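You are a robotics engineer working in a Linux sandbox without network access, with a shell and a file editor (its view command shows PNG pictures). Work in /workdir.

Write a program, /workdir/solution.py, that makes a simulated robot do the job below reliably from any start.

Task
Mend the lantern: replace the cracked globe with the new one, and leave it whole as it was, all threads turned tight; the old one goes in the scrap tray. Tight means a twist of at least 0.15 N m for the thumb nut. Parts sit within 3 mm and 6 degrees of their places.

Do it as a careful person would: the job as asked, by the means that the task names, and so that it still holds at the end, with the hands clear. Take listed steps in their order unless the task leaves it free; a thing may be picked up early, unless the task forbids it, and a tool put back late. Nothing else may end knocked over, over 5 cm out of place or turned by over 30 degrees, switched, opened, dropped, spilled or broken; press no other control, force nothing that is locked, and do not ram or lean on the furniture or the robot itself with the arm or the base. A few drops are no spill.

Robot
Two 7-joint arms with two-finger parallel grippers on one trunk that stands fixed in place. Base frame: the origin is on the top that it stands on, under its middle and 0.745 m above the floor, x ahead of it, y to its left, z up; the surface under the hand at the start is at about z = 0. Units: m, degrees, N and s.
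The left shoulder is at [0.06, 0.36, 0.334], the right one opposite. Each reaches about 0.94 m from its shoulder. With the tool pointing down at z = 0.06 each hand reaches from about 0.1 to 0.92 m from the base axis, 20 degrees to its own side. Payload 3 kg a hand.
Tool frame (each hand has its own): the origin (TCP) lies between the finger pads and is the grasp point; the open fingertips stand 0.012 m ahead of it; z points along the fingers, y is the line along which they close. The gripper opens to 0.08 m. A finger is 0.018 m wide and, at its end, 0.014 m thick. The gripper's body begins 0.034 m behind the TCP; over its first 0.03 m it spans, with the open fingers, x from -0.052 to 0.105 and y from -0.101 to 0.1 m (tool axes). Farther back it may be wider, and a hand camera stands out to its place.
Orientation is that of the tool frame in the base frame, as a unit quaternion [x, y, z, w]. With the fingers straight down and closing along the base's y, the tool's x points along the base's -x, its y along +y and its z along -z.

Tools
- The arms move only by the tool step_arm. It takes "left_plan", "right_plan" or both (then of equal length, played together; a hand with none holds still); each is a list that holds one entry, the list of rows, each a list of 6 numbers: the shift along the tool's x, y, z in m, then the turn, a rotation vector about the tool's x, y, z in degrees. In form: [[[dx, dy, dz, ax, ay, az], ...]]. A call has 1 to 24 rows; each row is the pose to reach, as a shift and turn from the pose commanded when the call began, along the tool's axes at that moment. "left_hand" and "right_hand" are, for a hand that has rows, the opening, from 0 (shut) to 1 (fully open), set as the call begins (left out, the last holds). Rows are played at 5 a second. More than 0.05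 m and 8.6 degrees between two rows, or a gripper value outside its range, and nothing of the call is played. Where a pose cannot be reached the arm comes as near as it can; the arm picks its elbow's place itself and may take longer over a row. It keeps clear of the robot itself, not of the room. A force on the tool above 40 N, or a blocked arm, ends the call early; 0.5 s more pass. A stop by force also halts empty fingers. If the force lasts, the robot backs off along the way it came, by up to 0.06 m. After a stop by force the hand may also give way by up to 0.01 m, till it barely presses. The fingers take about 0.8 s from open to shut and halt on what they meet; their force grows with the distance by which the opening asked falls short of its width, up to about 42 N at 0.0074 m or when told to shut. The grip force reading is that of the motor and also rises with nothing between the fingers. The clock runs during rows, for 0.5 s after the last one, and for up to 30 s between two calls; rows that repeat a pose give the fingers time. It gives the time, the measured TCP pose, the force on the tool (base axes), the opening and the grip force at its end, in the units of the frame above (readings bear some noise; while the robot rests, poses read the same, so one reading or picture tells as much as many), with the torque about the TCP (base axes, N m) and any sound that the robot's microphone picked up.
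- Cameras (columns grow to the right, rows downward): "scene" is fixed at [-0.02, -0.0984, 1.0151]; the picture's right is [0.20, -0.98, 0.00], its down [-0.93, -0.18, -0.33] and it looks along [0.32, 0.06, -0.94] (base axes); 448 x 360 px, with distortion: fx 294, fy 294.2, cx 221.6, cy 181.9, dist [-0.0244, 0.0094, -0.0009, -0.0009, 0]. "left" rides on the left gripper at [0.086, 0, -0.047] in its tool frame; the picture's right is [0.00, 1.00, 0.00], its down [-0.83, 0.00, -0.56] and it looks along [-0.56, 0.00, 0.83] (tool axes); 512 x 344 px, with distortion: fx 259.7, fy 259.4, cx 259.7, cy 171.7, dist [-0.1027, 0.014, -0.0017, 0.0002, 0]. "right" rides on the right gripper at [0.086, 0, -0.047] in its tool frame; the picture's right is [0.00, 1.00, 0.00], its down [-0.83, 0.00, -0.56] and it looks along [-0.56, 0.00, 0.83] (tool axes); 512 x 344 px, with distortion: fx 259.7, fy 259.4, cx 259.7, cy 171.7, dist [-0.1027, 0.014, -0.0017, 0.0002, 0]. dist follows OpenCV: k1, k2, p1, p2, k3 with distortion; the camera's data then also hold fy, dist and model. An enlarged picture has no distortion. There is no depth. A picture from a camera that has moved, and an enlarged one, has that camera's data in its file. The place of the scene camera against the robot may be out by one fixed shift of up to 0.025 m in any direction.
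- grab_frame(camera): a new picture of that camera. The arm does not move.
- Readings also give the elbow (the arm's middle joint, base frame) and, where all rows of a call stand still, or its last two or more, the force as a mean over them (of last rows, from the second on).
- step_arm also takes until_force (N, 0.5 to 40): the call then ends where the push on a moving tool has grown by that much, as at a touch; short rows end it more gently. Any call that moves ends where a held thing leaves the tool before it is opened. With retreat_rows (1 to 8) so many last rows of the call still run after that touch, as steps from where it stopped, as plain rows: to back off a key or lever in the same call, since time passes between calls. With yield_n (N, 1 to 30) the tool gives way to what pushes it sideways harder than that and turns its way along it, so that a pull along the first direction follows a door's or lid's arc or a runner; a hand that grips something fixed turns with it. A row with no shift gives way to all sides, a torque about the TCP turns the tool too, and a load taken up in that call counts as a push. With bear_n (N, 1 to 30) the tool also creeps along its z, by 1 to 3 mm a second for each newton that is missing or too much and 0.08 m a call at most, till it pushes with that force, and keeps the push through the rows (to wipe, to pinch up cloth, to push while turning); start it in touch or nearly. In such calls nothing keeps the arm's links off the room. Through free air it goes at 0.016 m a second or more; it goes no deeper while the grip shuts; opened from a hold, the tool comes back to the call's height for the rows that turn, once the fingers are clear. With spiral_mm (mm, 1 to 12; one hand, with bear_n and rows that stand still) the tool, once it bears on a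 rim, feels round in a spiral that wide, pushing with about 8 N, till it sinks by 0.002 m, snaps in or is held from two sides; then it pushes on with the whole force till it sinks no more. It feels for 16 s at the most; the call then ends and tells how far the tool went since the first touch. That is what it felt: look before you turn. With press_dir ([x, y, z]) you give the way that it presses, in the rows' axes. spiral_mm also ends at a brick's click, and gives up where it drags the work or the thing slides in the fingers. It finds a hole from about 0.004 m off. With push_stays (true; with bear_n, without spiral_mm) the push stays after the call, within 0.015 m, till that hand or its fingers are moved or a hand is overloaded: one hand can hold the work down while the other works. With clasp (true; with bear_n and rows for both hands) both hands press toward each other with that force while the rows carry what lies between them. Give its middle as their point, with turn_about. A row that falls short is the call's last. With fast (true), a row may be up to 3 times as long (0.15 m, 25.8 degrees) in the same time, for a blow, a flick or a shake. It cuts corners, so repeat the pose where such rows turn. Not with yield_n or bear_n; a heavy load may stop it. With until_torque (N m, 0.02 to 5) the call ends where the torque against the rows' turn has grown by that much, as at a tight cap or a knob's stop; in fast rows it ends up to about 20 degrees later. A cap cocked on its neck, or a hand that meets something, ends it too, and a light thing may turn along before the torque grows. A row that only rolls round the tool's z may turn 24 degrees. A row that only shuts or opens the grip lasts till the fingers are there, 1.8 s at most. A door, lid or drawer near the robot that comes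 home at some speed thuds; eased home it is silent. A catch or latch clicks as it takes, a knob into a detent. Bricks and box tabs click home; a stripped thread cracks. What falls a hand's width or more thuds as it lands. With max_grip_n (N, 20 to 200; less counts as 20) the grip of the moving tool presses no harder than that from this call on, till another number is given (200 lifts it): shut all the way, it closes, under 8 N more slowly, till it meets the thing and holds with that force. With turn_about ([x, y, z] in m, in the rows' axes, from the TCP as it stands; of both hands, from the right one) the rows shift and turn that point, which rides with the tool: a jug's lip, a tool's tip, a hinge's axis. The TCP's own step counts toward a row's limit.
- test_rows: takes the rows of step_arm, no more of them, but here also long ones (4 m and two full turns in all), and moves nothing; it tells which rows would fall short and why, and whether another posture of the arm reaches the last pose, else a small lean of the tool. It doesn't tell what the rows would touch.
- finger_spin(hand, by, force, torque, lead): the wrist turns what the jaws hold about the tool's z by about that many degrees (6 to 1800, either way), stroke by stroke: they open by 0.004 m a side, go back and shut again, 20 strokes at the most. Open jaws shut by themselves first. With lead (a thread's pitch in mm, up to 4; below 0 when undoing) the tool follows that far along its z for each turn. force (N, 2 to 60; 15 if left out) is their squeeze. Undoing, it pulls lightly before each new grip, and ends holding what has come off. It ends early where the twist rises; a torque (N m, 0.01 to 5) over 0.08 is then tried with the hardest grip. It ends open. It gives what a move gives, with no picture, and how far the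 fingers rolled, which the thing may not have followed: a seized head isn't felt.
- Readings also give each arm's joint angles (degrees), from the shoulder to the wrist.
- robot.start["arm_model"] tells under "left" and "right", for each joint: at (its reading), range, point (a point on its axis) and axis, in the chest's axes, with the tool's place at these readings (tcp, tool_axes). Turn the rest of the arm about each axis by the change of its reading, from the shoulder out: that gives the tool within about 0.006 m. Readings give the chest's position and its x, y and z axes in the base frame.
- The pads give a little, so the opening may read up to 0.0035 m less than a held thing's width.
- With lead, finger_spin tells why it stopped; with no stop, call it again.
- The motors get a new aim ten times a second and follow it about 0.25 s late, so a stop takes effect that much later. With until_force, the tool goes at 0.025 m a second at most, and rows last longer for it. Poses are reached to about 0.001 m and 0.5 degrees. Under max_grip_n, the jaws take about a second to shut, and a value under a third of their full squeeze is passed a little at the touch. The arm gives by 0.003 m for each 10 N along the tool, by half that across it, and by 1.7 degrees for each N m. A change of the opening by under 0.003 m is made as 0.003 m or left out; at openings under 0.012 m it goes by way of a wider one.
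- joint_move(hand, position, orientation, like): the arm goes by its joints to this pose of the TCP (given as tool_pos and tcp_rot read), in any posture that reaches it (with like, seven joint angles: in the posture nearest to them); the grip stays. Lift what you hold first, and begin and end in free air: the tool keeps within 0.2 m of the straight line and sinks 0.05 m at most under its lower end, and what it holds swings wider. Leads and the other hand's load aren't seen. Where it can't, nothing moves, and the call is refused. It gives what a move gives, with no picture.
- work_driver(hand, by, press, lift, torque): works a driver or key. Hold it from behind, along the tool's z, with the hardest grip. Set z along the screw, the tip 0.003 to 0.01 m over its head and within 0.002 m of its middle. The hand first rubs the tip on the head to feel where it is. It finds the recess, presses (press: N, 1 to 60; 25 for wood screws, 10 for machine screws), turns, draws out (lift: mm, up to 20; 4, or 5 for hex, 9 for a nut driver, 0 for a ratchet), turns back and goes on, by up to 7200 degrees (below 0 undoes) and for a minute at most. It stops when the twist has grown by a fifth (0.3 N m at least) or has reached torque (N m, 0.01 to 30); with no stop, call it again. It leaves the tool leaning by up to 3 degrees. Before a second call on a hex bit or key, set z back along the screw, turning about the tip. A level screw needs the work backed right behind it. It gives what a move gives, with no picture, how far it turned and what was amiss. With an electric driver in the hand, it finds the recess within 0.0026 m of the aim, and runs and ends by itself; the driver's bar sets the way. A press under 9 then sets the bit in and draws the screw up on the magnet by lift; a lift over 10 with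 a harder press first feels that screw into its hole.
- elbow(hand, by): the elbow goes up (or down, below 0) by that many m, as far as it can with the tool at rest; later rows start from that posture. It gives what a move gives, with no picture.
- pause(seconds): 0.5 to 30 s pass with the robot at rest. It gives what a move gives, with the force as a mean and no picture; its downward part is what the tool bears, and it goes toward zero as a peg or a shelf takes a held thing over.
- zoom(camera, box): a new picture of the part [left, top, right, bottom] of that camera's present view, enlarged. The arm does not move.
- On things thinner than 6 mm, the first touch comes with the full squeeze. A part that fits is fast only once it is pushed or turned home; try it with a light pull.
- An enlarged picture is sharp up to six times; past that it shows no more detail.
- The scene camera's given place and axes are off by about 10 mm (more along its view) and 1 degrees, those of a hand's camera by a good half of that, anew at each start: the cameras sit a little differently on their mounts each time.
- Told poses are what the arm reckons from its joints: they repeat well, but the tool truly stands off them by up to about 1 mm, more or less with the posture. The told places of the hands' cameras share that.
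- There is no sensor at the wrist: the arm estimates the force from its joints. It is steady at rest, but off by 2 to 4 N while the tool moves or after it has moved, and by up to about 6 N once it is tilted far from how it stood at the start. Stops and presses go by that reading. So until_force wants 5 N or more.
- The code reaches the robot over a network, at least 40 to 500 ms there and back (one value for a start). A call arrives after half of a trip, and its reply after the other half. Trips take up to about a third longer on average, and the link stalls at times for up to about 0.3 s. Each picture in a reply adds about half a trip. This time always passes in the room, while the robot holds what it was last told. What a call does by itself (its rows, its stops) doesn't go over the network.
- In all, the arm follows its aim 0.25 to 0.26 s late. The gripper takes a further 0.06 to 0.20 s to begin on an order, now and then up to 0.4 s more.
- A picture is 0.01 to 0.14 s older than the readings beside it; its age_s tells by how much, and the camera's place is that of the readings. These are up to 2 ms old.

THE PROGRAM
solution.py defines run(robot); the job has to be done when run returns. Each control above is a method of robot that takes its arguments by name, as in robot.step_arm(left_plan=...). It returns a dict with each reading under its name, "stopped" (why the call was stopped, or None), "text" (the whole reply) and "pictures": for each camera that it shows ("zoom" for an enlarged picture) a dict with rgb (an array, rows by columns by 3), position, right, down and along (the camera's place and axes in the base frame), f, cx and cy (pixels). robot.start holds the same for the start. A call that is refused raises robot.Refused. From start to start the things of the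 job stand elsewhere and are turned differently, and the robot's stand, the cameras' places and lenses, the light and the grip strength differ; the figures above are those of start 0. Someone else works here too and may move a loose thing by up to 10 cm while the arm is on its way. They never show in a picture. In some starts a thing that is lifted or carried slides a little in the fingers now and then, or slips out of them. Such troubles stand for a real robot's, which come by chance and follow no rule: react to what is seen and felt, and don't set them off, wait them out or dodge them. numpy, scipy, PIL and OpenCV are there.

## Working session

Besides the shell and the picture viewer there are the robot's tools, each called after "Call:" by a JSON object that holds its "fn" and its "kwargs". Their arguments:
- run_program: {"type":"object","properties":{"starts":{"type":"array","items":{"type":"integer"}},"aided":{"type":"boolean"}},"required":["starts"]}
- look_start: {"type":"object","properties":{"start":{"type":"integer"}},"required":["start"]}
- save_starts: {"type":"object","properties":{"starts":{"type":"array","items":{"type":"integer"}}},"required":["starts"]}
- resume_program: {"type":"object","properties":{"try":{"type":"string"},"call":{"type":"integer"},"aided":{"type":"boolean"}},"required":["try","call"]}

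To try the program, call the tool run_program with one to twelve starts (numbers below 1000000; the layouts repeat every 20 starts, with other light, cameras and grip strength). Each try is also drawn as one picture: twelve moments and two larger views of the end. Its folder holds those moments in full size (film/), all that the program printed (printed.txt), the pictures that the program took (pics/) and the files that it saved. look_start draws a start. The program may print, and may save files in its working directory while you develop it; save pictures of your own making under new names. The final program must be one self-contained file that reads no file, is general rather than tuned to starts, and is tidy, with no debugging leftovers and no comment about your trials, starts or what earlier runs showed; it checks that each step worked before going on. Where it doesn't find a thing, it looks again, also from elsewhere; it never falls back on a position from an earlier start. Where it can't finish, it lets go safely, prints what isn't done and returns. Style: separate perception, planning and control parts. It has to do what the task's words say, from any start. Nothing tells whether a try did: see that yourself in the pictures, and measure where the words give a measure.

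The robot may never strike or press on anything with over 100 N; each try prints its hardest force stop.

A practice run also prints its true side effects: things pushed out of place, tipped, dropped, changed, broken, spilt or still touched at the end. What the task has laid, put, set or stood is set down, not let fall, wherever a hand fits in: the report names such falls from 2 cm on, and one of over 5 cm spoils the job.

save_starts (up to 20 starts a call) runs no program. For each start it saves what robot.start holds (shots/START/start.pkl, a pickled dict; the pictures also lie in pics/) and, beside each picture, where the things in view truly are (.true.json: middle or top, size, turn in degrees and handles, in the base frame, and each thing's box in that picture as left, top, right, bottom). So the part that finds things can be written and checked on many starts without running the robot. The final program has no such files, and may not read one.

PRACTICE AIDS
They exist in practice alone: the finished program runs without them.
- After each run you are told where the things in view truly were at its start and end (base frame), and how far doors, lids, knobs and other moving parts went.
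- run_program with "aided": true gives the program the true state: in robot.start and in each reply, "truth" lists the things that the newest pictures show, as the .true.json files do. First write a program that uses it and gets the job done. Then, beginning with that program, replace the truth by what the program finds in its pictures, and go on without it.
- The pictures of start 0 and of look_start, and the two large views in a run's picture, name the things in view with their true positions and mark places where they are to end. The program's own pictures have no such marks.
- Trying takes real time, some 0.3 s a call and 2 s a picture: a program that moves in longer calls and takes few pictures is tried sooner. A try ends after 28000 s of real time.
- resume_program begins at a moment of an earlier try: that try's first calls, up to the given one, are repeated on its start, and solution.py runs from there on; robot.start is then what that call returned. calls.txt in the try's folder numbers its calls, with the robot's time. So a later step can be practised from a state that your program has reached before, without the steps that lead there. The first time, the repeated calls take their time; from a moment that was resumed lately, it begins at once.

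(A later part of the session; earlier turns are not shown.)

View /workdir/my/scenes_6.png

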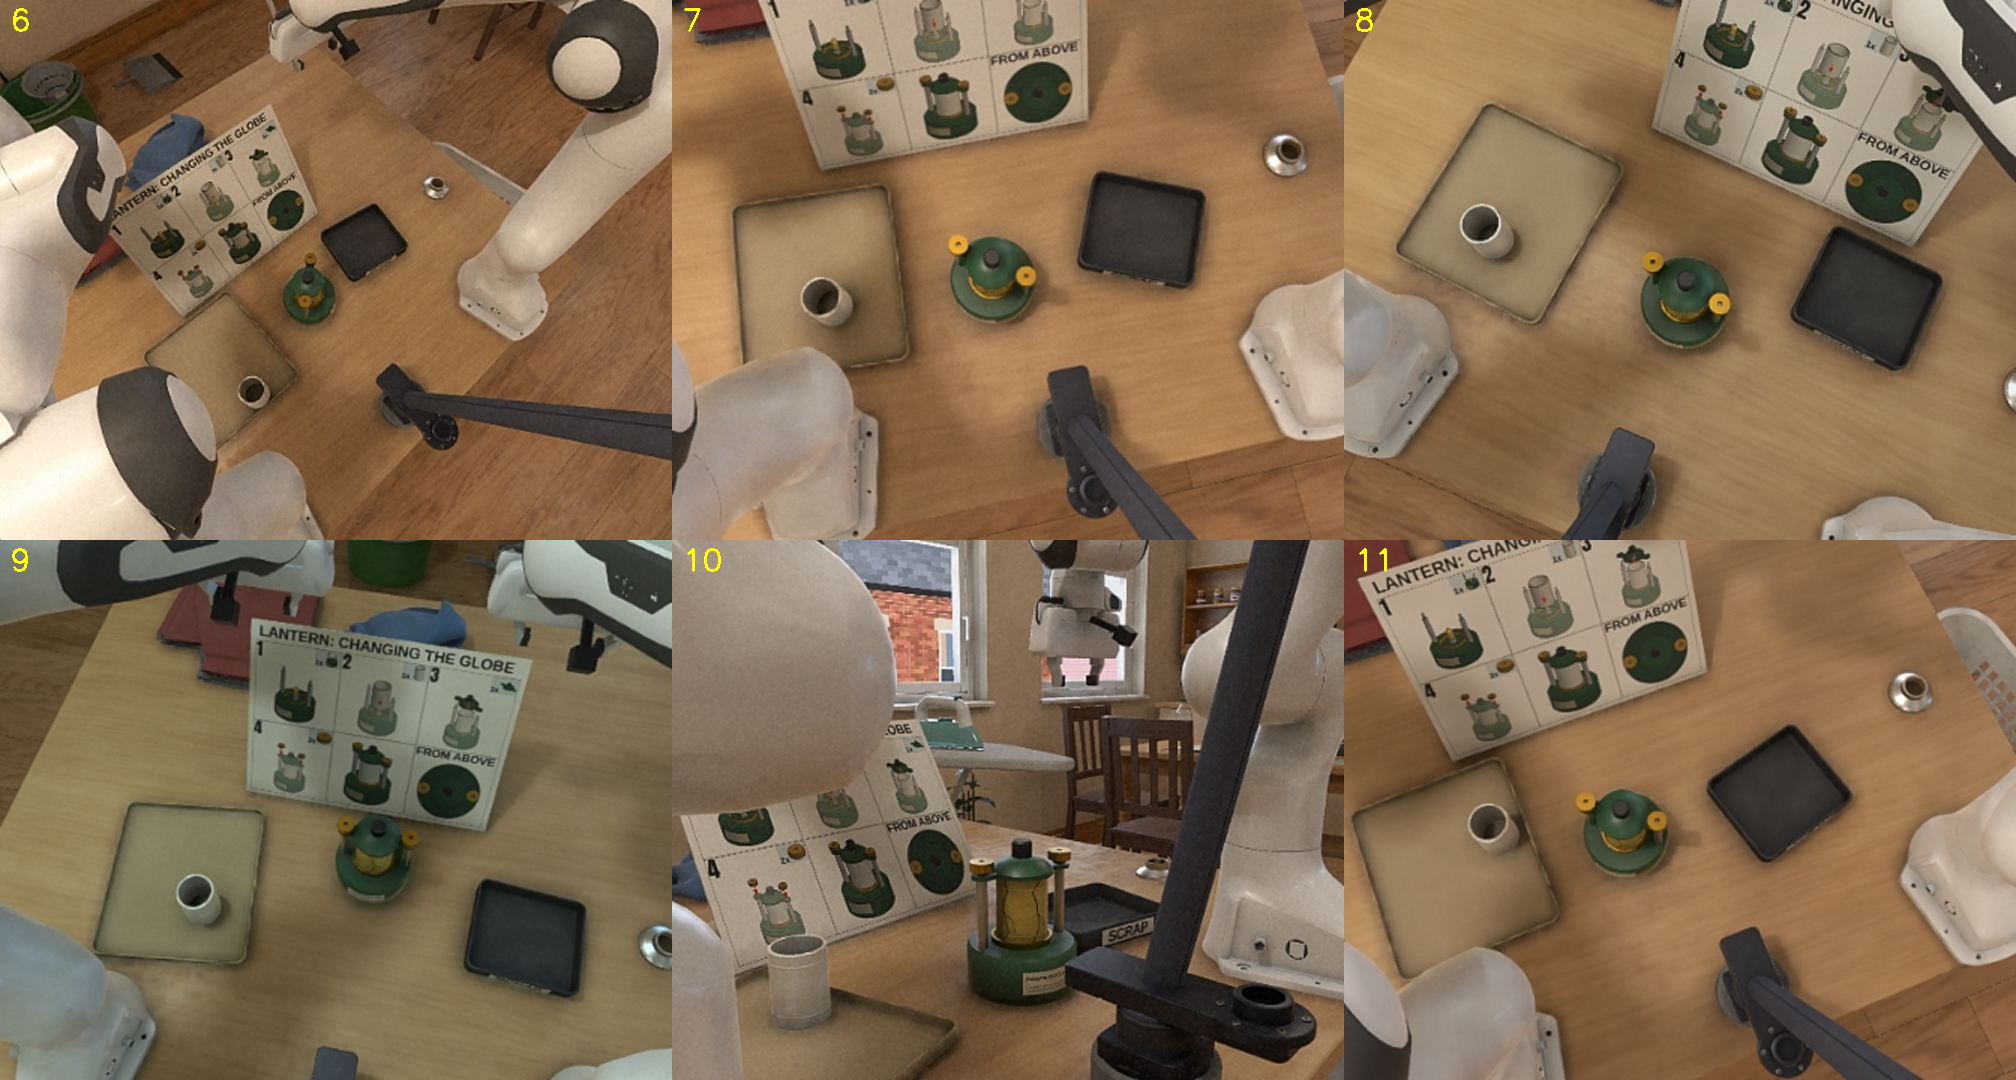

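View /workdir/my/scenes_12.png

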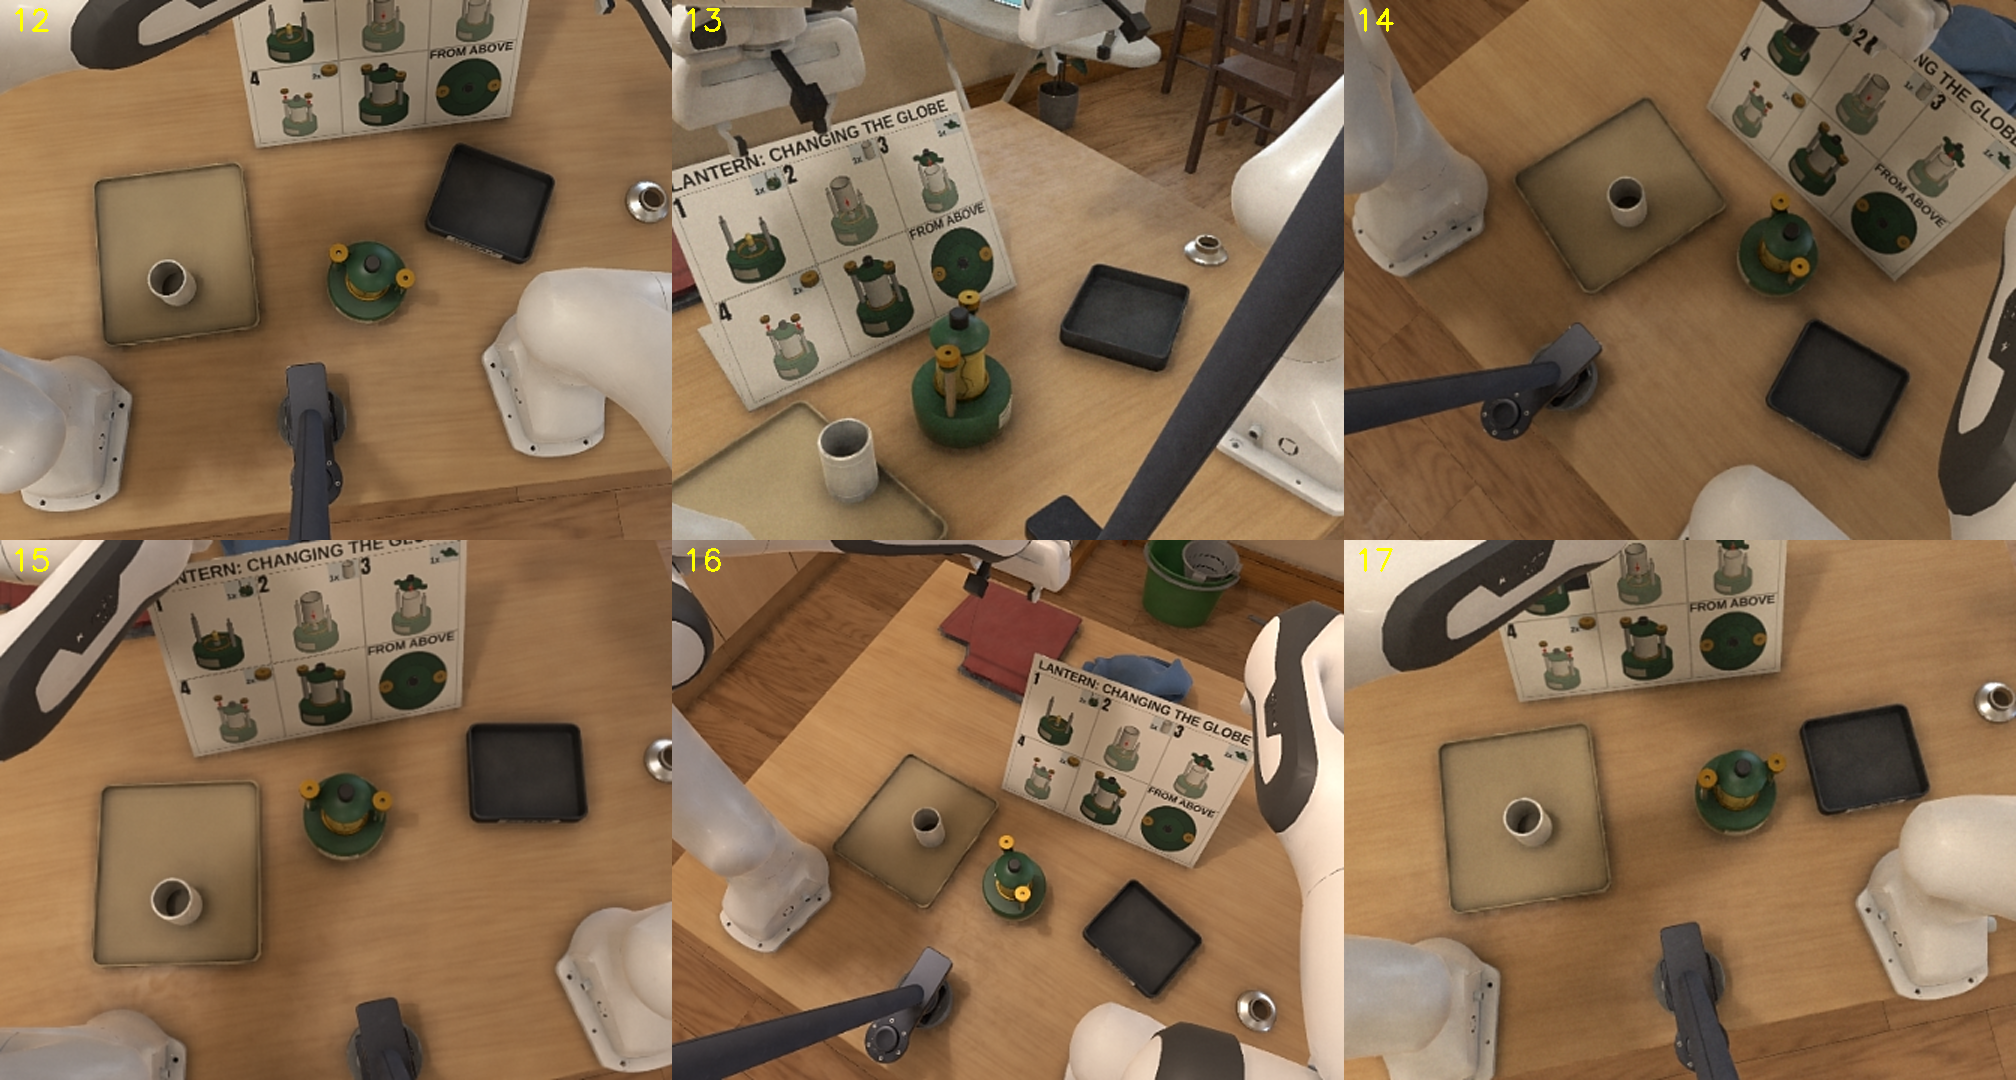

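```bash
cd /workdir; cat > solution.py <<'E'
import numpy as np
def run(robot):
    t={}
    for o in robot.start['truth'] if isinstance(robot.start['truth'],list) else robot.start['truth']['things']:
        print(o)
    p=robot.start['pictures']['scene']
    def proj(X):
        d=np.array(X)-p['position']
        z=d@p['along']
        return p['cx']+p['f']*(d@p['right'])/z, p['cy']+p['f']*(d@p['down'])/z, z
    T=robot.start['truth']
    for o in T:
        if o['name'] in('lantern base','leaflet','new globe') :
            u,v,z=proj(o['centre'])
            r=p['f']/z*{'lantern base':0.11,'leaflet':0.24,'new globe':0.06}[o['name']]
            b=[max(0,u-r),max(0,v-r),min(447,u+r),min(359,v+r)]
            rep=robot.zoom(camera='scene',box=[int(x) for x in b])
            print(rep['text'])
            print({k:(v if k!='rgb' else v.shape) for k,v in rep['pictures']['zoom'].items()})
E
```

```text
(no output)
```

Call:
{"fn": "run_program", "kwargs": {"starts": [10,9], "aided": true}}

```text
start 10: the program ran to its end; ended at 2 s after 3 calls; force stops 0; side effects: none; picture: runs/002_start10/film.png
truly, at the start (base frame, m): lantern base middle [0.224, -0.097, 0.071], turned -108.0 degrees; new globe middle [0.33, 0.112, 0.042], turned 79.0 degrees; lantern hood middle [0.224, -0.097, 0.143], turned -108.0 degrees; thumb nut middle [0.239, -0.052, 0.139], turned -108.0 degrees; thumb nut middle [0.208, -0.143, 0.139], turned -108.0 degrees; cracked globe middle [0.224, -0.097, 0.09], turned -108.0 degrees; scrap tray top [0.273, -0.294, 0.004], turned -103.0 degrees; leaflet middle [0.571, -0.094, 0.133], turned -89.0 degrees; small tier middle [0.33, -0.57, 0.013], turned -93.0 degrees; scrap tray middle [0.273, -0.294, 0.015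], turned -103.0 degrees
truly, at the end (base frame, m): lantern base middle [0.224, -0.097, 0.071], turned -108.0 degrees; new globe middle [0.33, 0.112, 0.042], turned 79.0 degrees; lantern hood middle [0.224, -0.097, 0.143], turned -108.0 degrees; thumb nut middle [0.239, -0.052, 0.139], turned -108.0 degrees; thumb nut middle [0.208, -0.143, 0.139], turned -108.0 degrees; cracked globe middle [0.224, -0.097, 0.09], turned -108.0 degrees; scrap tray top [0.273, -0.294, 0.004], turned -103.0 degrees; leaflet middle [0.571, -0.094, 0.133], turned -89.0 degrees; small tier middle [0.33, -0.57, 0.013], turned -93.0 degrees; scrap tray middle [0.273, -0.294, 0.015], turned -103.0 degrees
{'name': 'lantern base', 'centre': [0.224, -0.097, 0.071], 'size': [0.12, 0.12, 0.141], 'yaw': -108.0, 'tilt': 0, 'foot_top_z': [0.0, 0.141]}
{'name': 'new globe', 'centre': [0.33, 0.112, 0.042], 'size': [0.056, 0.056, 0.075], 'yaw': 79.0, 'tilt': 0, 'foot_top_z': [0.004, 0.079]}
{'name': 'lantern hood', 'centre': [0.224, -0.097, 0.143], 'size': [0.118, 0.068, 0.041], 'yaw': -108.0, 'tilt': 0, 'foot_top_z': [0.122, 0.163]}
{'name': 'thumb nut', 'centre': [0.239, -0.052, 0.139], 'size': [0.025, 0.025, 0.014], 'yaw': -108.0, 'tilt': 0, 'foot_top_z': [0.132, 0.146]}
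{'name': 'thumb nut', 'centre': [0.208, -0.143, 0.139], 'size': [0.025, 0.025, 0.014], 'yaw': -108.0, 'tilt': 0, 'foot_top_z': [0.132, 0.146]}
{'name': 'cracked globe', 'centre': [0.224, -0.097, 0.09], 'size': [0.056, 0.056, 0.075], 'yaw': -108.0, 'tilt': 0, 'foot_top_z': [0.052, 0.127]}
{'name': 'scrap tray', 'top': [0.273, -0.294, 0.004], 'size': [0.162, 0.142], 'yaw': -103.0}
{'name': 'leaflet', 'centre': [0.571, -0.094, 0.133], 'size': [0.42, 0.193, 0.265], 'yaw': -89.0, 'tilt': 0, 'foot_top_z': [0.0, 0.265]}
{'name': 'small tier', 'centre': [0.33, -0.57, 0.013], 'size': [0.072, 0.072, 0.025], 'yaw': -93.0, 'tilt': 0, 'foot_top_z': [0.0, 0.025]}
{'name': 'scrap tray', 'centre': [0.273, -0.294, 0.015], 'size': [0.17, 0.15, 0.03], 'yaw': -103.0, 'tilt': 0, 'foot_top_z': [0.0, 0.03]}
2.64 times; it has an f, cx and cy of its own
{'position': array([-0.2542,  0.4289,  0.348 ]), 'right': array([-0.7374, -0.6755,  0.    ]), 'down': array([-0.1221,  0.1333, -0.9835]), 'along': array([ 0.6644, -0.7252, -0.1808]), 'f': 1211.6, 'cx': 221.3, 'cy': -53.1, 'age_s': 0.121, 'rgb': (358, 448, 3)}
4.32 times; it has an f, cx and cy of its own
{'position': array([-0.2542,  0.4289,  0.348 ]), 'right': array([-0.7374, -0.6755,  0.    ]), 'down': array([-0.1221,  0.1333, -0.9835]), 'along': array([ 0.6644, -0.7252, -0.1808]), 'f': 1982.7, 'cx': 867.2, 'cy': -373.1, 'age_s': 0.122, 'rgb': (358, 448, 3)}
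1.56 times; it has an f, cx and cy of its own
{'position': array([-0.2542,  0.4289,  0.348 ]), 'right': array([-0.7374, -0.6755,  0.    ]), 'down': array([-0.1221,  0.1333, -0.9835]), 'along': array([ 0.6644, -0.7252, -0.1808]), 'f': 717.1, 'cx': 361.4, 'cy': 148.8, 'age_s': 0.123, 'rgb': (358, 448, 3)}

start 9: the program ran to its end; ended at 1 s after 3 calls; force stops 0; side effects: none; picture: runs/002_start9/film.png
truly, at the start (base frame, m): lantern base middle [0.373, -0.001, 0.071], turned -92.0 degrees; new globe middle [0.255, 0.252, 0.042], turned -175.0 degrees; lantern hood middle [0.373, -0.001, 0.143], turned -92.0 degrees; thumb nut middle [0.375, 0.047, 0.139], turned -92.0 degrees; thumb nut middle [0.371, -0.049, 0.139], turned -92.0 degrees; cracked globe middle [0.373, -0.001, 0.09], turned -92.0 degrees; scrap tray top [0.301, -0.254, 0.004], turned -95.0 degrees; leaflet middle [0.575, 0.03, 0.133], turned -90.0 degrees
truly, at the end (base frame, m): lantern base middle [0.373, -0.001, 0.071], turned -92.0 degrees; new globe middle [0.255, 0.252, 0.042], turned -175.0 degrees; lantern hood middle [0.373, -0.001, 0.143], turned -92.0 degrees; thumb nut middle [0.375, 0.047, 0.139], turned -92.0 degrees; thumb nut middle [0.371, -0.049, 0.139], turned -92.0 degrees; cracked globe middle [0.373, -0.001, 0.09], turned -92.0 degrees; scrap tray top [0.301, -0.254, 0.004], turned -95.0 degrees; leaflet middle [0.575, 0.03, 0.133], turned -90.0 degrees
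{'name': 'lantern base', 'centre': [0.373, -0.001, 0.071], 'size': [0.12, 0.12, 0.141], 'yaw': -92.0, 'tilt': 0, 'foot_top_z': [0.0, 0.141]}
{'name': 'new globe', 'centre': [0.255, 0.252, 0.042], 'size': [0.056, 0.056, 0.075], 'yaw': -175.0, 'tilt': 0, 'foot_top_z': [0.004, 0.079]}
{'name': 'lantern hood', 'centre': [0.373, -0.001, 0.143], 'size': [0.118, 0.068, 0.041], 'yaw': -92.0, 'tilt': 0, 'foot_top_z': [0.122, 0.163]}
{'name': 'thumb nut', 'centre': [0.375, 0.047, 0.139], 'size': [0.025, 0.025, 0.014], 'yaw': -92.0, 'tilt': 0, 'foot_top_z': [0.132, 0.146]}
{'name': 'thumb nut', 'centre': [0.371, -0.049, 0.139], 'size': [0.025, 0.025, 0.014], 'yaw': -92.0, 'tilt': 0, 'foot_top_z': [0.132, 0.146]}
{'name': 'cracked globe', 'centre': [0.373, -0.001, 0.09], 'size': [0.056, 0.056, 0.075], 'yaw': -92.0, 'tilt': 0, 'foot_top_z': [0.052, 0.127]}
{'name': 'scrap tray', 'top': [0.301, -0.254, 0.004], 'size': [0.162, 0.142], 'yaw': -95.0}
{'name': 'leaflet', 'centre': [0.575, 0.03, 0.133], 'size': [0.42, 0.193, 0.265], 'yaw': -90.0, 'tilt': 0, 'foot_top_z': [0.0, 0.265]}
3.89 times; it has an f, cx and cy of its own
{'position': array([-0.0483, -0.0306,  0.9503]), 'right': array([ 0.1983, -0.9801,  0.    ]), 'down': array([-0.8617, -0.1743, -0.4765]), 'along': array([ 0.4671,  0.0945, -0.8792]), 'f': 1584.2, 'cx': 136.5, 'cy': 96.9, 'age_s': 0.09, 'rgb': (358, 448, 3)}
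7.14 times; it has an f, cx and cy of its own
{'position': array([-0.0483, -0.0306,  0.9503]), 'right': array([ 0.1983, -0.9801,  0.    ]), 'down': array([-0.8617, -0.1743, -0.4765]), 'along': array([ 0.4671,  0.0945, -0.8792]), 'f': 2907.9, 'cx': 879.1, 'cy': -186.3, 'age_s': 0.078, 'rgb': (358, 448, 3)}
1.86 times; it has an f, cx and cy of its own
{'position': array([-0.0483, -0.0306,  0.9503]), 'right': array([ 0.1983, -0.9801,  0.    ]), 'down': array([-0.8617, -0.1743, -0.4765]), 'along': array([ 0.4671,  0.0945, -0.8792]), 'f': 757.5, 'cx': 176.1, 'cy': 298.4, 'age_s': 0.076, 'rgb': (358, 448, 3)}
```

```bash
cd /workdir; ls -R runs | head -60; cat > mont.py <<'E'
import sys, cv2, numpy as np, os
# usage: mont.py out cols scale files...
out,cols,sc=sys.argv[1],int(sys.argv[2]),float(sys.argv[3])
ims=[]
for f in sys.argv[4:]:
    im=cv2.imread(f)
    im=cv2.resize(im,None,fx=sc,fy=sc,interpolation=cv2.INTER_CUBIC if sc>1 else cv2.INTER_AREA)
    cv2.putText(im,os.path.basename(f)[:-4],(4,14),0,0.5,(0,255,255),1)
    ims.append(im)
H=max(i.shape[0] for i in ims);W=max(i.shape[1] for i in ims)
rows=(len(ims)+cols-1)//cols
M=np.zeros((rows*H,cols*W,3),np.uint8)
for k,i in enumerate(ims): M[k//cols*H:k//cols*H+i.shape[0],k%cols*W:k%cols*W+i.shape[1]]=i
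cv2.imwrite(out,M)
E
python3 mont.py my/a.png 3 1.4 runs/002_start10/pics/*zoom*.png runs/002_start9/pics/*zoom*.png
```

```text
runs:
002_start10
002_start9

runs/002_start10:
calls.txt
film
film.png
pics
printed.txt
solution.py

runs/002_start10/film:
00_0s.png
01_0s.png
02_0s.png
03_0s.png
04_0s.png
05_0s.png
06_2s.png
07_2s.png
08_2s.png
09_2s.png
10_2s.png
11_2s.png

runs/002_start10/pics:
000_left.json
000_left.png
000_right.json
000_right.png
000_scene.json
000_scene.png
001_zoom.json
001_zoom.png
002_zoom.json
002_zoom.png
003_zoom.json
003_zoom.png

runs/002_start9:
calls.txt
film
film.png
pics
printed.txt
solution.py

runs/002_start9/film:
00_0s.png
01_0s.png
02_0s.png
03_0s.png
04_0s.png
05_0s.png
06_1s.png
07_1s.png
08_1s.png
09_1s.png
10_1s.png
```

View /workdir/my/a.png

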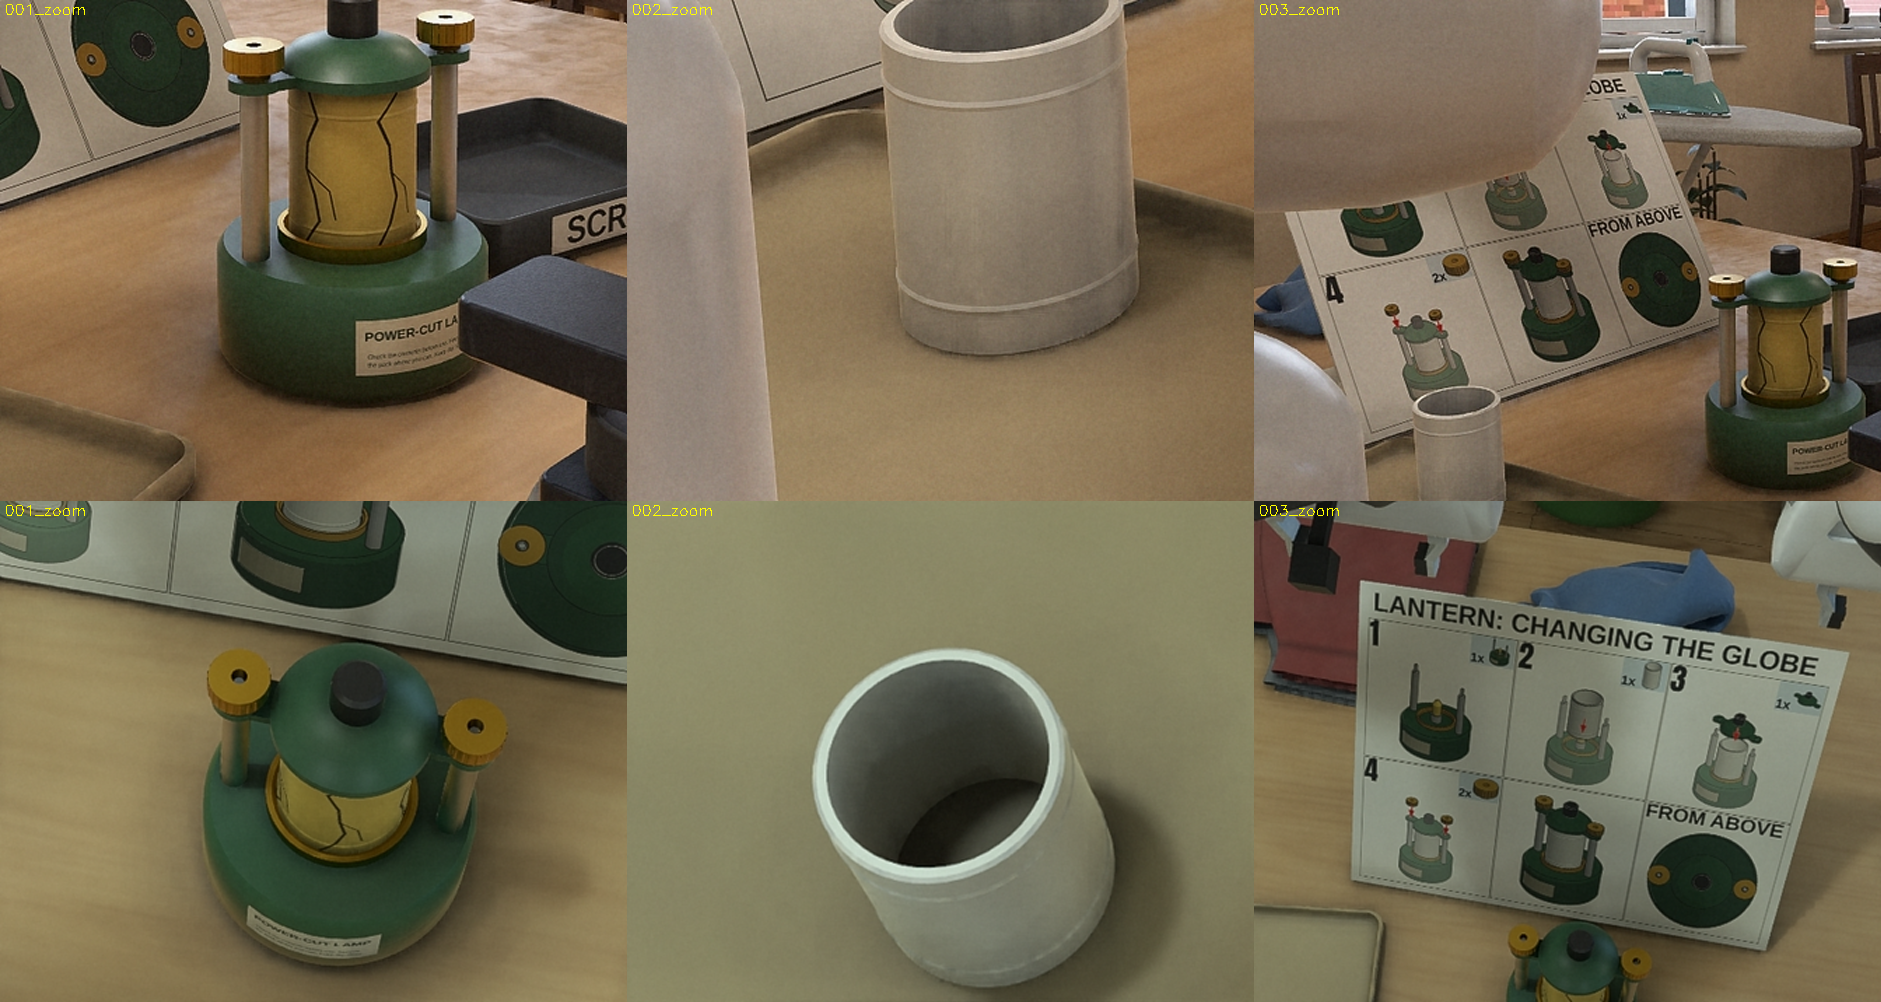

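```bash
cd /workdir; mkdir -p dev; cat > dev/base.py <<'E'
import numpy as np, math, json
from scipy.spatial.transform import Rotation as Rot
np.set_printoptions(precision=4,suppress=True,linewidth=200)
def down(yaw, pitch=0.0):
    """yaw 0: camera toward -x. pitch>0 tilts camera view toward vertical."""
    return Rot.from_euler('z',yaw,degrees=True).as_matrix()@np.diag([-1.,1,-1])@Rot.from_euler('y',pitch,degrees=True).as_matrix()
class Rob:
    def __init__(s,robot):
        s.r=robot; s.last=robot.start; s.truth=robot.start.get('truth')
    def take(s,rep):
        if 'clock' in rep and 'left_tool_pos' in rep: s.last=rep
        if rep.get('truth'): s.truth=rep['truth']
        return rep
    def pose(s,h):
        return np.array(s.last[h+'_tool_pos']),Rot.from_quat(s.last[h+'_tcp_rot']).as_matrix()
    def rows(s,h,p,R,step=0.045,turn=8.0):
        p0,R0=s.pose(h)
        d=R0.T@(np.array(p)-p0); w=Rot.from_matrix(R0.T@R).as_rotvec(degrees=True)
        n=max(1,math.ceil(np.linalg.norm(d)/step),math.ceil(np.linalg.norm(w)/turn))
        return [list(map(float,np.r_[d,w]*(k+1)/n)) for k in range(n)]
    def move(s,h,p,R=None,step=0.045,turn=8.0,grip=None,**kw):
        if R is None: R=s.pose(h)[1]
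        if grip is not None: kw[h+'_hand']=grip
        for _ in range(6):
            rows=s.rows(h,p,R,step,turn)
            rep=s.take(s.r.step_arm(**{h+'_plan':[rows[:24]]},**kw))
            if len(rows)<=24 or rep['stopped']: break
        q,Q=s.pose(h)
        print(f"[{rep['clock']:.1f}] move {h} to {np.array(p)} err {(q-p)*1000} rot {Rot.from_matrix(R.T@Q).as_rotvec(degrees=True)} F {rep[h+'_ft_force']} T {rep[h+'_ft_torque']} gap {rep[h+'_finger_gap']} q {rep[h+'_joint angles']} stop {rep['stopped']} pics {list(rep.get('pictures',{}))}")
        return rep
    def grip(s,h,g,n=1,**kw):
        rep=s.take(s.r.step_arm(**{h+'_plan':[[[0]*6]*n],h+'_hand':g},**kw))
        print(f"[{rep['clock']:.1f}] grip {h} {g} gap {rep[h+'_finger_gap']} gf {rep[h+'_grasp_force']} F {rep[h+'_ft_force']} T {rep[h+'_ft_torque']} pos {rep[h+'_tool_pos']} stop {rep['stopped']}")
        return rep
    def things(s,name): return [o for o in s.truth if o['name']==name]
    def show(s,*names):
        for o in s.truth:
            if o['name'] in names: print('   truth',o['name'],o.get('centre'),o.get('yaw'),o.get('tilt'),o.get('foot_top_z'))
    def zoom_at(s,h,X,rad):
        p0,R0=s.pose(h)
        pic=s.r.start['pictures'][h]
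        ps,Rs=np.array(s.r.start[h+'_tool_pos']),Rot.from_quat(s.r.start[h+'_tcp_rot']).as_matrix()
        C=p0+R0@Rs.T@(pic['position']-ps); A=R0@Rs.T@np.c_[pic['right'],pic['down'],pic['along']]
        d=A.T@(np.array(X)-C); u=pic['cx']+pic['f']*d[0]/d[2]; v=pic['cy']+pic['f']*d[1]/d[2]; r=pic['f']*rad/d[2]
        b=[max(0,u-r*1.488),max(0,v-r),min(511,u+r*1.488),min(343,v+r)]
        return s.take(s.r.zoom(camera=h,box=[int(x) for x in b]))
E
cat > dev/e1.py <<'E'
def run(robot):
    R=Rob(robot)
    L=np.array(R.things('lantern base')[0]['centre']); yaw=R.things('lantern base')[0]['yaw']
    h='right'
    rep=R.move(h,[L[0],L[1],0.36],down(yaw+90))
    print(rep['text'])
    print(rep.keys())
    rep=R.take(robot.grab_frame(camera=h)); print(rep['text'], rep.keys())
    print(robot.test_rows(right_plan=[[[0,0,0.1,0,0,0],[0,1.0,0.1,0,0,0]]]))
    R.move(h,[L[0],L[1],0.22],down(yaw+90))
    R.take(robot.grab_frame(camera=h))
    Rr=down(yaw+90)
    R.move(h,np.array([L[0],L[1],0.19])+Rr[:,0]*0.08,Rr)
    R.take(robot.grab_frame(camera=h))
    R.move(h,np.array([L[0],L[1],0.19])+Rr[:,0]*0.11,Rr)
    R.move(h,np.array([L[0],L[1],0.11])+Rr[:,0]*0.11,Rr)
    R.take(robot.grab_frame(camera=h))
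    R.zoom_at(h,[L[0],L[1],0.135],0.045)
    R.move(h,np.array([L[0],L[1],0.088])+Rr[:,0]*0.13,Rr)
    R.take(robot.grab_frame(camera=h))
    R.zoom_at(h,[L[0],L[1],0.135],0.045)
    R.grip(h,0.3)
    R.take(robot.grab_frame(camera=h))
    R.grip(h,0.0)
    R.take(robot.grab_frame(camera=h))
    R.take(robot.grab_frame(camera='scene'))
E
cat dev/base.py dev/e1.py > solution.py
```

```text
(no output)
```

Call:
{"fn": "run_program", "kwargs": {"starts": [9], "aided": true}}

```text
start 9: the program crashed; ended at 9 s after 11 calls; force stops 0; side effects: none; picture: runs/003_start9/film.png
truly, at the start (base frame, m): lantern base middle [0.373, -0.001, 0.071], turned -92.0 degrees; new globe middle [0.255, 0.252, 0.042], turned -175.0 degrees; lantern hood middle [0.373, -0.001, 0.143], turned -92.0 degrees; thumb nut middle [0.375, 0.047, 0.139], turned -92.0 degrees; thumb nut middle [0.371, -0.049, 0.139], turned -92.0 degrees; cracked globe middle [0.373, -0.001, 0.09], turned -92.0 degrees; scrap tray top [0.301, -0.254, 0.004], turned -95.0 degrees; leaflet middle [0.575, 0.03, 0.133], turned -90.0 degrees
truly, at the end (base frame, m): lantern base middle [0.373, -0.001, 0.071], turned -92.0 degrees; new globe middle [0.255, 0.252, 0.042], turned -175.0 degrees; cracked globe middle [0.373, -0.001, 0.09], turned -92.0 degrees; scrap tray middle [0.301, -0.254, 0.015], turned -95.0 degrees; leaflet middle [0.575, 0.03, 0.133], turned -90.0 degrees; parts tray middle [0.296, 0.298, 0.008], turned -83.0 degrees
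aw': -92.0, 'tilt': 0, 'foot_top_z': [0.122, 0.163]}, {'name': 'thumb nut', 'centre': [0.375, 0.047, 0.139], 'size': [0.025, 0.025, 0.014], 'yaw': -92.0, 'tilt': 0, 'foot_top_z': [0.132, 0.146]}, {'name': 'thumb nut', 'centre': [0.371, -0.049, 0.139], 'size': [0.025, 0.025, 0.014], 'yaw': -92.0, 'tilt': 0, 'foot_top_z': [0.132, 0.146]}, {'name': 'cracked globe', 'centre': [0.373, -0.001, 0.09], 'size': [0.056, 0.056, 0.075], 'yaw': -92.0, 'tilt': 0, 'foot_top_z': [0.052, 0.127]}, {'name': 'scrap tray', 'top': [0.301, -0.254, 0.004], 'size': [0.162, 0.142], 'yaw': -95.0}, {'name': 'leaflet', 'centre': [0.575, 0.03, 0.133], 'size': [0.42, 0.193, 0.265], 'yaw': -90.0, 'tilt': 0, 'foot_top_z': [0.0, 0.265]}, {'name': 'scrap tray', 'centre': [0.301, -0.254, 0.015], 'size': [0.17, 0.15, 0.03], 'yaw': -95.0, 'tilt': 0, 'foot_top_z': [0.0, 0.03]}], 'pictures': {}}
[4.3] move right to [ 0.373 -0.001  0.22 ] err [-0.1  0.8  0.9] rot [-0.2271  0.1186  0.0624] F [-0.4, -0.6, 0.5] T [0.33, 0.06, -0.02] gap 0.08 q [25.4, -3.0, 23.6, 140.0, 2.2, 42.6, 49.4] stop None pics []
[5.9] move right to [0.293  0.0018 0.19  ] err [ 0.1513 -0.192  -0.3   ] rot [ 0.2271 -0.1186 -0.1667] F [0.0, -0.4, 1.5] T [0.07, -0.09, -0.09] gap 0.08 q [29.7, -6.9, 28.2, 149.7, 5.2, 36.6, 55.2] stop None pics []
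[7.3] move right to [0.2631 0.0028 0.19  ] err [ 0.033  -0.9389  0.2   ] rot [-0.3437  0.006   0.177 ] F [0.0, -0.1, 0.5] T [0.21, 0.07, -0.07] gap 0.08 q [32.0, -10.0, 29.7, 152.6, 8.6, 36.1, 56.6] stop None pics []
[8.5] move right to [0.2631 0.0028 0.11  ] err [-1.267   0.4611  0.    ] rot [ 0.2331  0.2251 -0.3958] F [-1.8, -0.2, 0.6] T [0.25, -0.2, 0.06] gap 0.08 q [29.7, 5.4, 29.9, 153.2, -6.8, 22.6, 67.4] stop None pics []
Traceback (most recent call last):
  File "solution.py", line 64, in run
    R.zoom_at(h,[L[0],L[1],0.135],0.045)
    ~~~~~~~~~^^^^^^^^^^^^^^^^^^^^^^^^^^^
  File "solution.py", line 46, in zoom_at
    return s.take(s.r.zoom(camera=h,box=[int(x) for x in b]))
                  ~~~~~~~~^^^^^^^^^^^^^^^^^^^^^^^^^^^^^^^^^^
Refused: 384 is not a number from 0 to 344
```

```bash
cd /workdir; cut -c1-900 runs/003_start9/printed.txt | head -50; ls runs/003_start9/pics; python3 mont.py my/a.png 2 1.5 runs/003_start9/pics/00[1-9]_right.png
```

```text
[2.0] move right to [ 0.373 -0.001  0.36 ] err [-0.6 -0.2 -0.1] rot [ 0.1106 -0.2311  0.0624] F [-1.3, 0.1, 0.2] T [0.28, -0.25, 0.08] gap 0.08 q [26.0, -14.6, 21.5, 129.4, 5.6, 64.3, 46.5] stop None pics []
clock: 2.0
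left_tool_pos: [0.5378, 0.2005, 0.3904]
left_tcp_rot: [0.001, 1.0, 0.0, 0.0]
left_ft_force: [0.2, -0.5, 0.3]
left_ft_torque: [0.04, 0.03, 0.0]
left_finger_gap: 0.08
left_grasp_force: 0.0
left_joint angles: [12.9, -9.8, 5.2, 120.9, 1.0, 68.8, 17.7]
left_elbow: [0.0851, 0.3469, 0.6591]
right_tool_pos: [0.3724, -0.0012, 0.3599]
right_tcp_rot: [0.018, 1.0, -0.001, 0.002]
right_ft_force: [-1.3, 0.1, 0.2]
right_ft_torque: [0.28, -0.25, 0.08]
right_finger_gap: 0.08
right_grasp_force: 0.0
right_joint angles: [26.0, -14.6, 21.5, 129.4, 5.6, 64.3, 46.5]
right_elbow: [0.042, -0.335, 0.6589]
right joints allow a turn about the tool's z of: [110.0, -260.0]
chest position: [-0.0, -0.0002, 0.334]
chest axes: [[1.0, 0.0, 0.0], [0.0, 1.0, 0.0], [0.0, 0.0, 1.0]]
dict_keys(['stopped', 'text', 'clock', 'left_tool_pos', 'left_tcp_rot', 'left_ft_force', 'left_ft_torque', 'left_finger_gap', 'left_grasp_force', 'left_joint angles', 'left_elbow', 'right_tool_pos', 'right_tcp_rot', 'right_ft_force', 'right_ft_torque', 'right_finger_gap', 'right_grasp_force', 'right_joint angles', 'right_elbow', "right joints allow a turn about the tool's z of", 'chest position', 'chest axes', 'truth', 'pictures'])
taken dict_keys(['stopped', 'text', 'taken', 'truth', 'pictures'])
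{'stopped': None, 'text': 'right hand would fall short: row 2 (row 2: the arm is stretched; short by 0.633 m and 0.0 degrees; no clear posture reaches the last pose from here)', 'right hand would fall short': 'row 2 (row 2: the arm is stretched; short by 0.633 m and 0.0 degrees; no clear posture reaches the last pose from here)', 'truth': [{'name': 'lantern base', 'centre': [0.373, -0.001, 0.071], 'size': [0.12, 0.12, 0.141], 'yaw': -92.0, 'tilt': 0, 'foot_top_z': [0.0, 0.141]}, {'name': 'new globe', 'centre': [0.255, 0.252, 0.042], 'size': [0.056, 0.056, 0.075], 'yaw': -175.0, 'tilt': 0, 'foot_top_z': [0.004, 0.079]}, {'name': 'lantern hood', 'centre': [0.373, -0.001, 0.143], 'size': [0.118, 0.068, 0.041], 'yaw': -92.0, 'tilt': 0, 'foot_top_z': [0.122, 0.163]}, {'name': 'thumb nut', 'centre': [0.375, 0.047, 0.139], 'size': [0.025, 0.025, 0.014], 'yaw': -92.0, 'tilt': 0, 'foot_top_z': [0
[4.3] move right to [ 0.373 -0.001  0.22 ] err [-0.1  0.8  0.9] rot [-0.2271  0.1186  0.0624] F [-0.4, -0.6, 0.5] T [0.33, 0.06, -0.02] gap 0.08 q [25.4, -3.0, 23.6, 140.0, 2.2, 42.6, 49.4] stop None pics []
[5.9] move right to [0.293  0.0018 0.19  ] err [ 0.1513 -0.192  -0.3   ] rot [ 0.2271 -0.1186 -0.1667] F [0.0, -0.4, 1.5] T [0.07, -0.09, -0.09] gap 0.08 q [29.7, -6.9, 28.2, 149.7, 5.2, 36.6, 55.2] stop None pics []
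[7.3] move right to [0.2631 0.0028 0.19  ] err [ 0.033  -0.9389  0.2   ] rot [-0.3437  0.006   0.177 ] F [0.0, -0.1, 0.5] T [0.21, 0.07, -0.07] gap 0.08 q [32.0, -10.0, 29.7, 152.6, 8.6, 36.1, 56.6] stop None pics []
[8.5] move right to [0.2631 0.0028 0.11  ] err [-1.267   0.4611  0.    ] rot [ 0.2331  0.2251 -0.3958] F [-1.8, -0.2, 0.6] T [0.25, -0.2, 0.06] gap 0.08 q [29.7, 5.4, 29.9, 153.2, -6.8, 22.6, 67.4] stop None pics []
Traceback (most recent call last):
  File "solution.py", line 64, in run
    R.zoom_at(h,[L[0],L[1],0.135],0.045)
    ~~~~~~~~~^^^^^^^^^^^^^^^^^^^^^^^^^^^
  File "solution.py", line 46, in zoom_at
    return s.take(s.r.zoom(camera=h,box=[int(x) for x in b]))
                  ~~~~~~~~^^^^^^^^^^^^^^^^^^^^^^^^^^^^^^^^^^
Refused: 384 is not a number from 0 to 344
000_left.json
000_left.png
000_right.json
000_right.png
000_scene.json
000_scene.png
002_right.json
002_right.png
005_right.json
005_right.png
008_right.json
008_right.png
011_right.json
011_right.png
```

View /workdir/my/a.png

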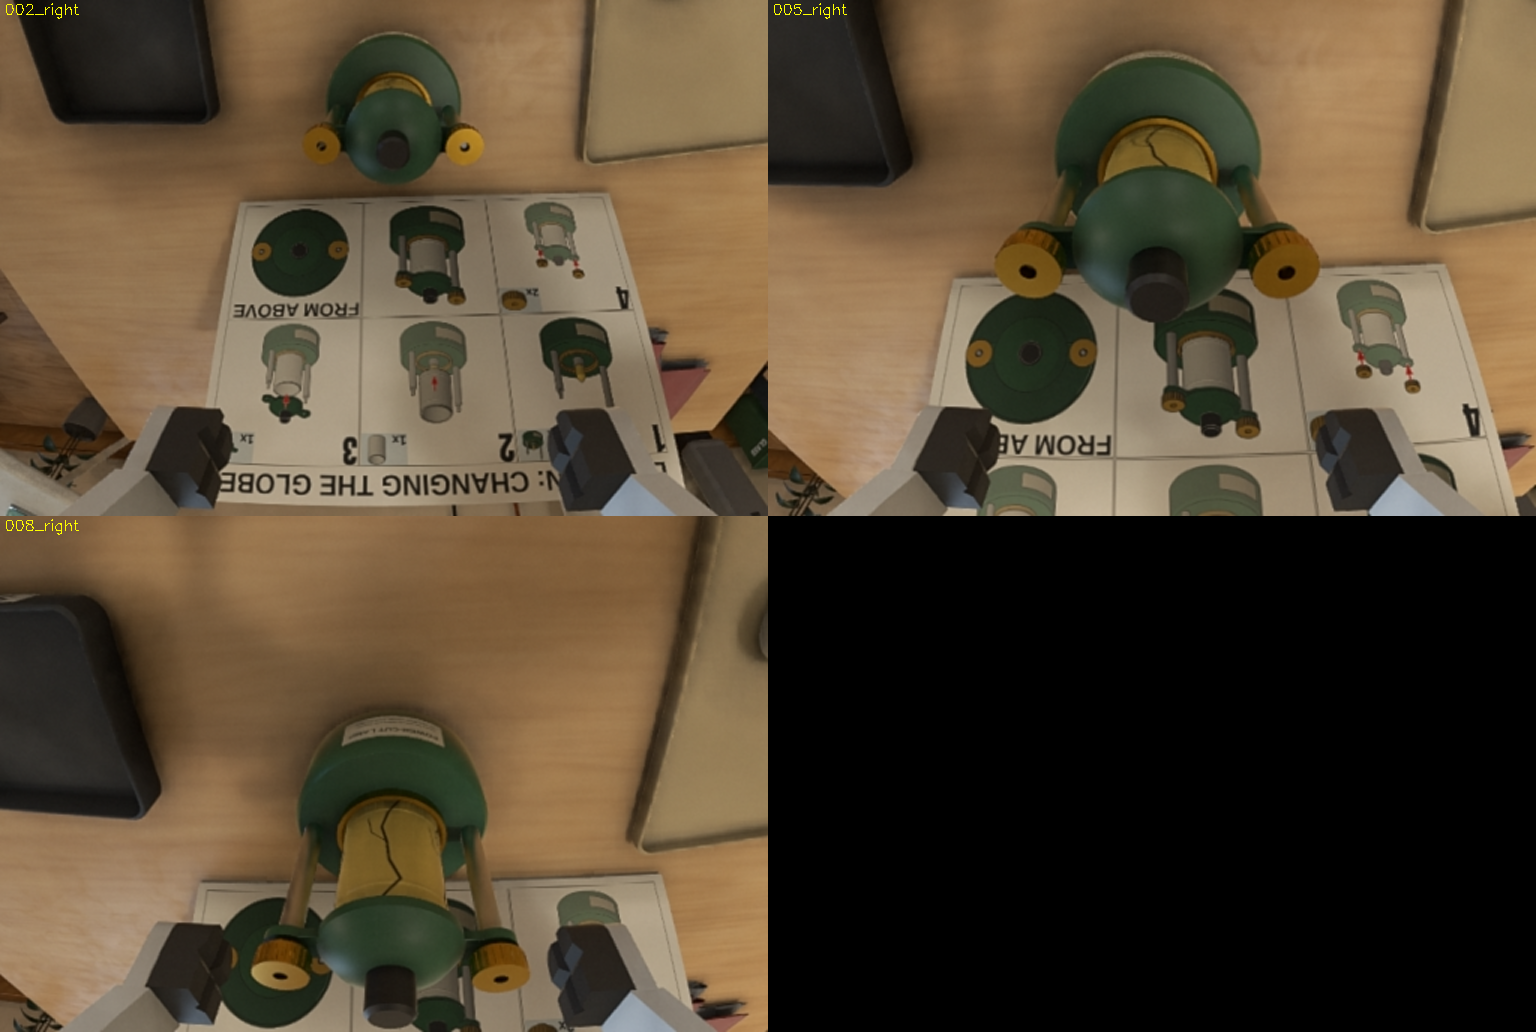

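```bash
cd /workdir; cat >> dev/base.py <<'E'
    def spin(s,h,**kw):
        rep=s.take(s.r.finger_spin(hand=h,**kw))
        extra={k:v for k,v in rep.items() if k not in('text','truth','pictures') and not k.startswith(('left_','right_','chest'))}
        print('spin',kw,extra,'pos',rep[h+'_tool_pos'],'gap',rep[h+'_finger_gap'],'F',rep[h+'_ft_force'],'T',rep[h+'_ft_torque'],'q7',rep[h+'_joint angles'][6])
        return rep
E
cat > dev/e1.py <<'E'
def run(robot):
    R=Rob(robot)
    L=np.array(R.things('lantern base')[0]['centre']); yaw=R.things('lantern base')[0]['yaw']
    N=[np.array(o['centre']) for o in R.things('thumb nut')]
    h='right'
    n=N[1]
    Rr=down(yaw+180)
    R.move(h,[n[0],n[1],0.30],Rr,grip=0.45)
    R.move(h,[n[0],n[1],0.17],Rr)
    R.move(h,[n[0],n[1],0.17],Rr)
    R.take(robot.grab_frame(camera=h))
    R.move(h,[n[0],n[1],0.147],Rr,step=0.006,until_force=6)
    R.take(robot.grab_frame(camera=h))
    R.zoom_at(h,[n[0],n[1],0.14],0.025)
    R.grip(h,0.0)
    R.take(robot.grab_frame(camera=h))
    R.zoom_at(h,[n[0],n[1],0.14],0.025)
    R.show('thumb nut','lantern base')
    for by in (-60,-90,-180,-360):
        R.spin(h,by=by,force=40,lead=-1.0)
        R.take(robot.grab_frame(camera=h))
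        R.show('thumb nut','lantern base')
    R.take(robot.grab_frame(camera='scene'))
E
cat dev/base.py dev/e1.py > solution.py
```

```text
(no output)
```

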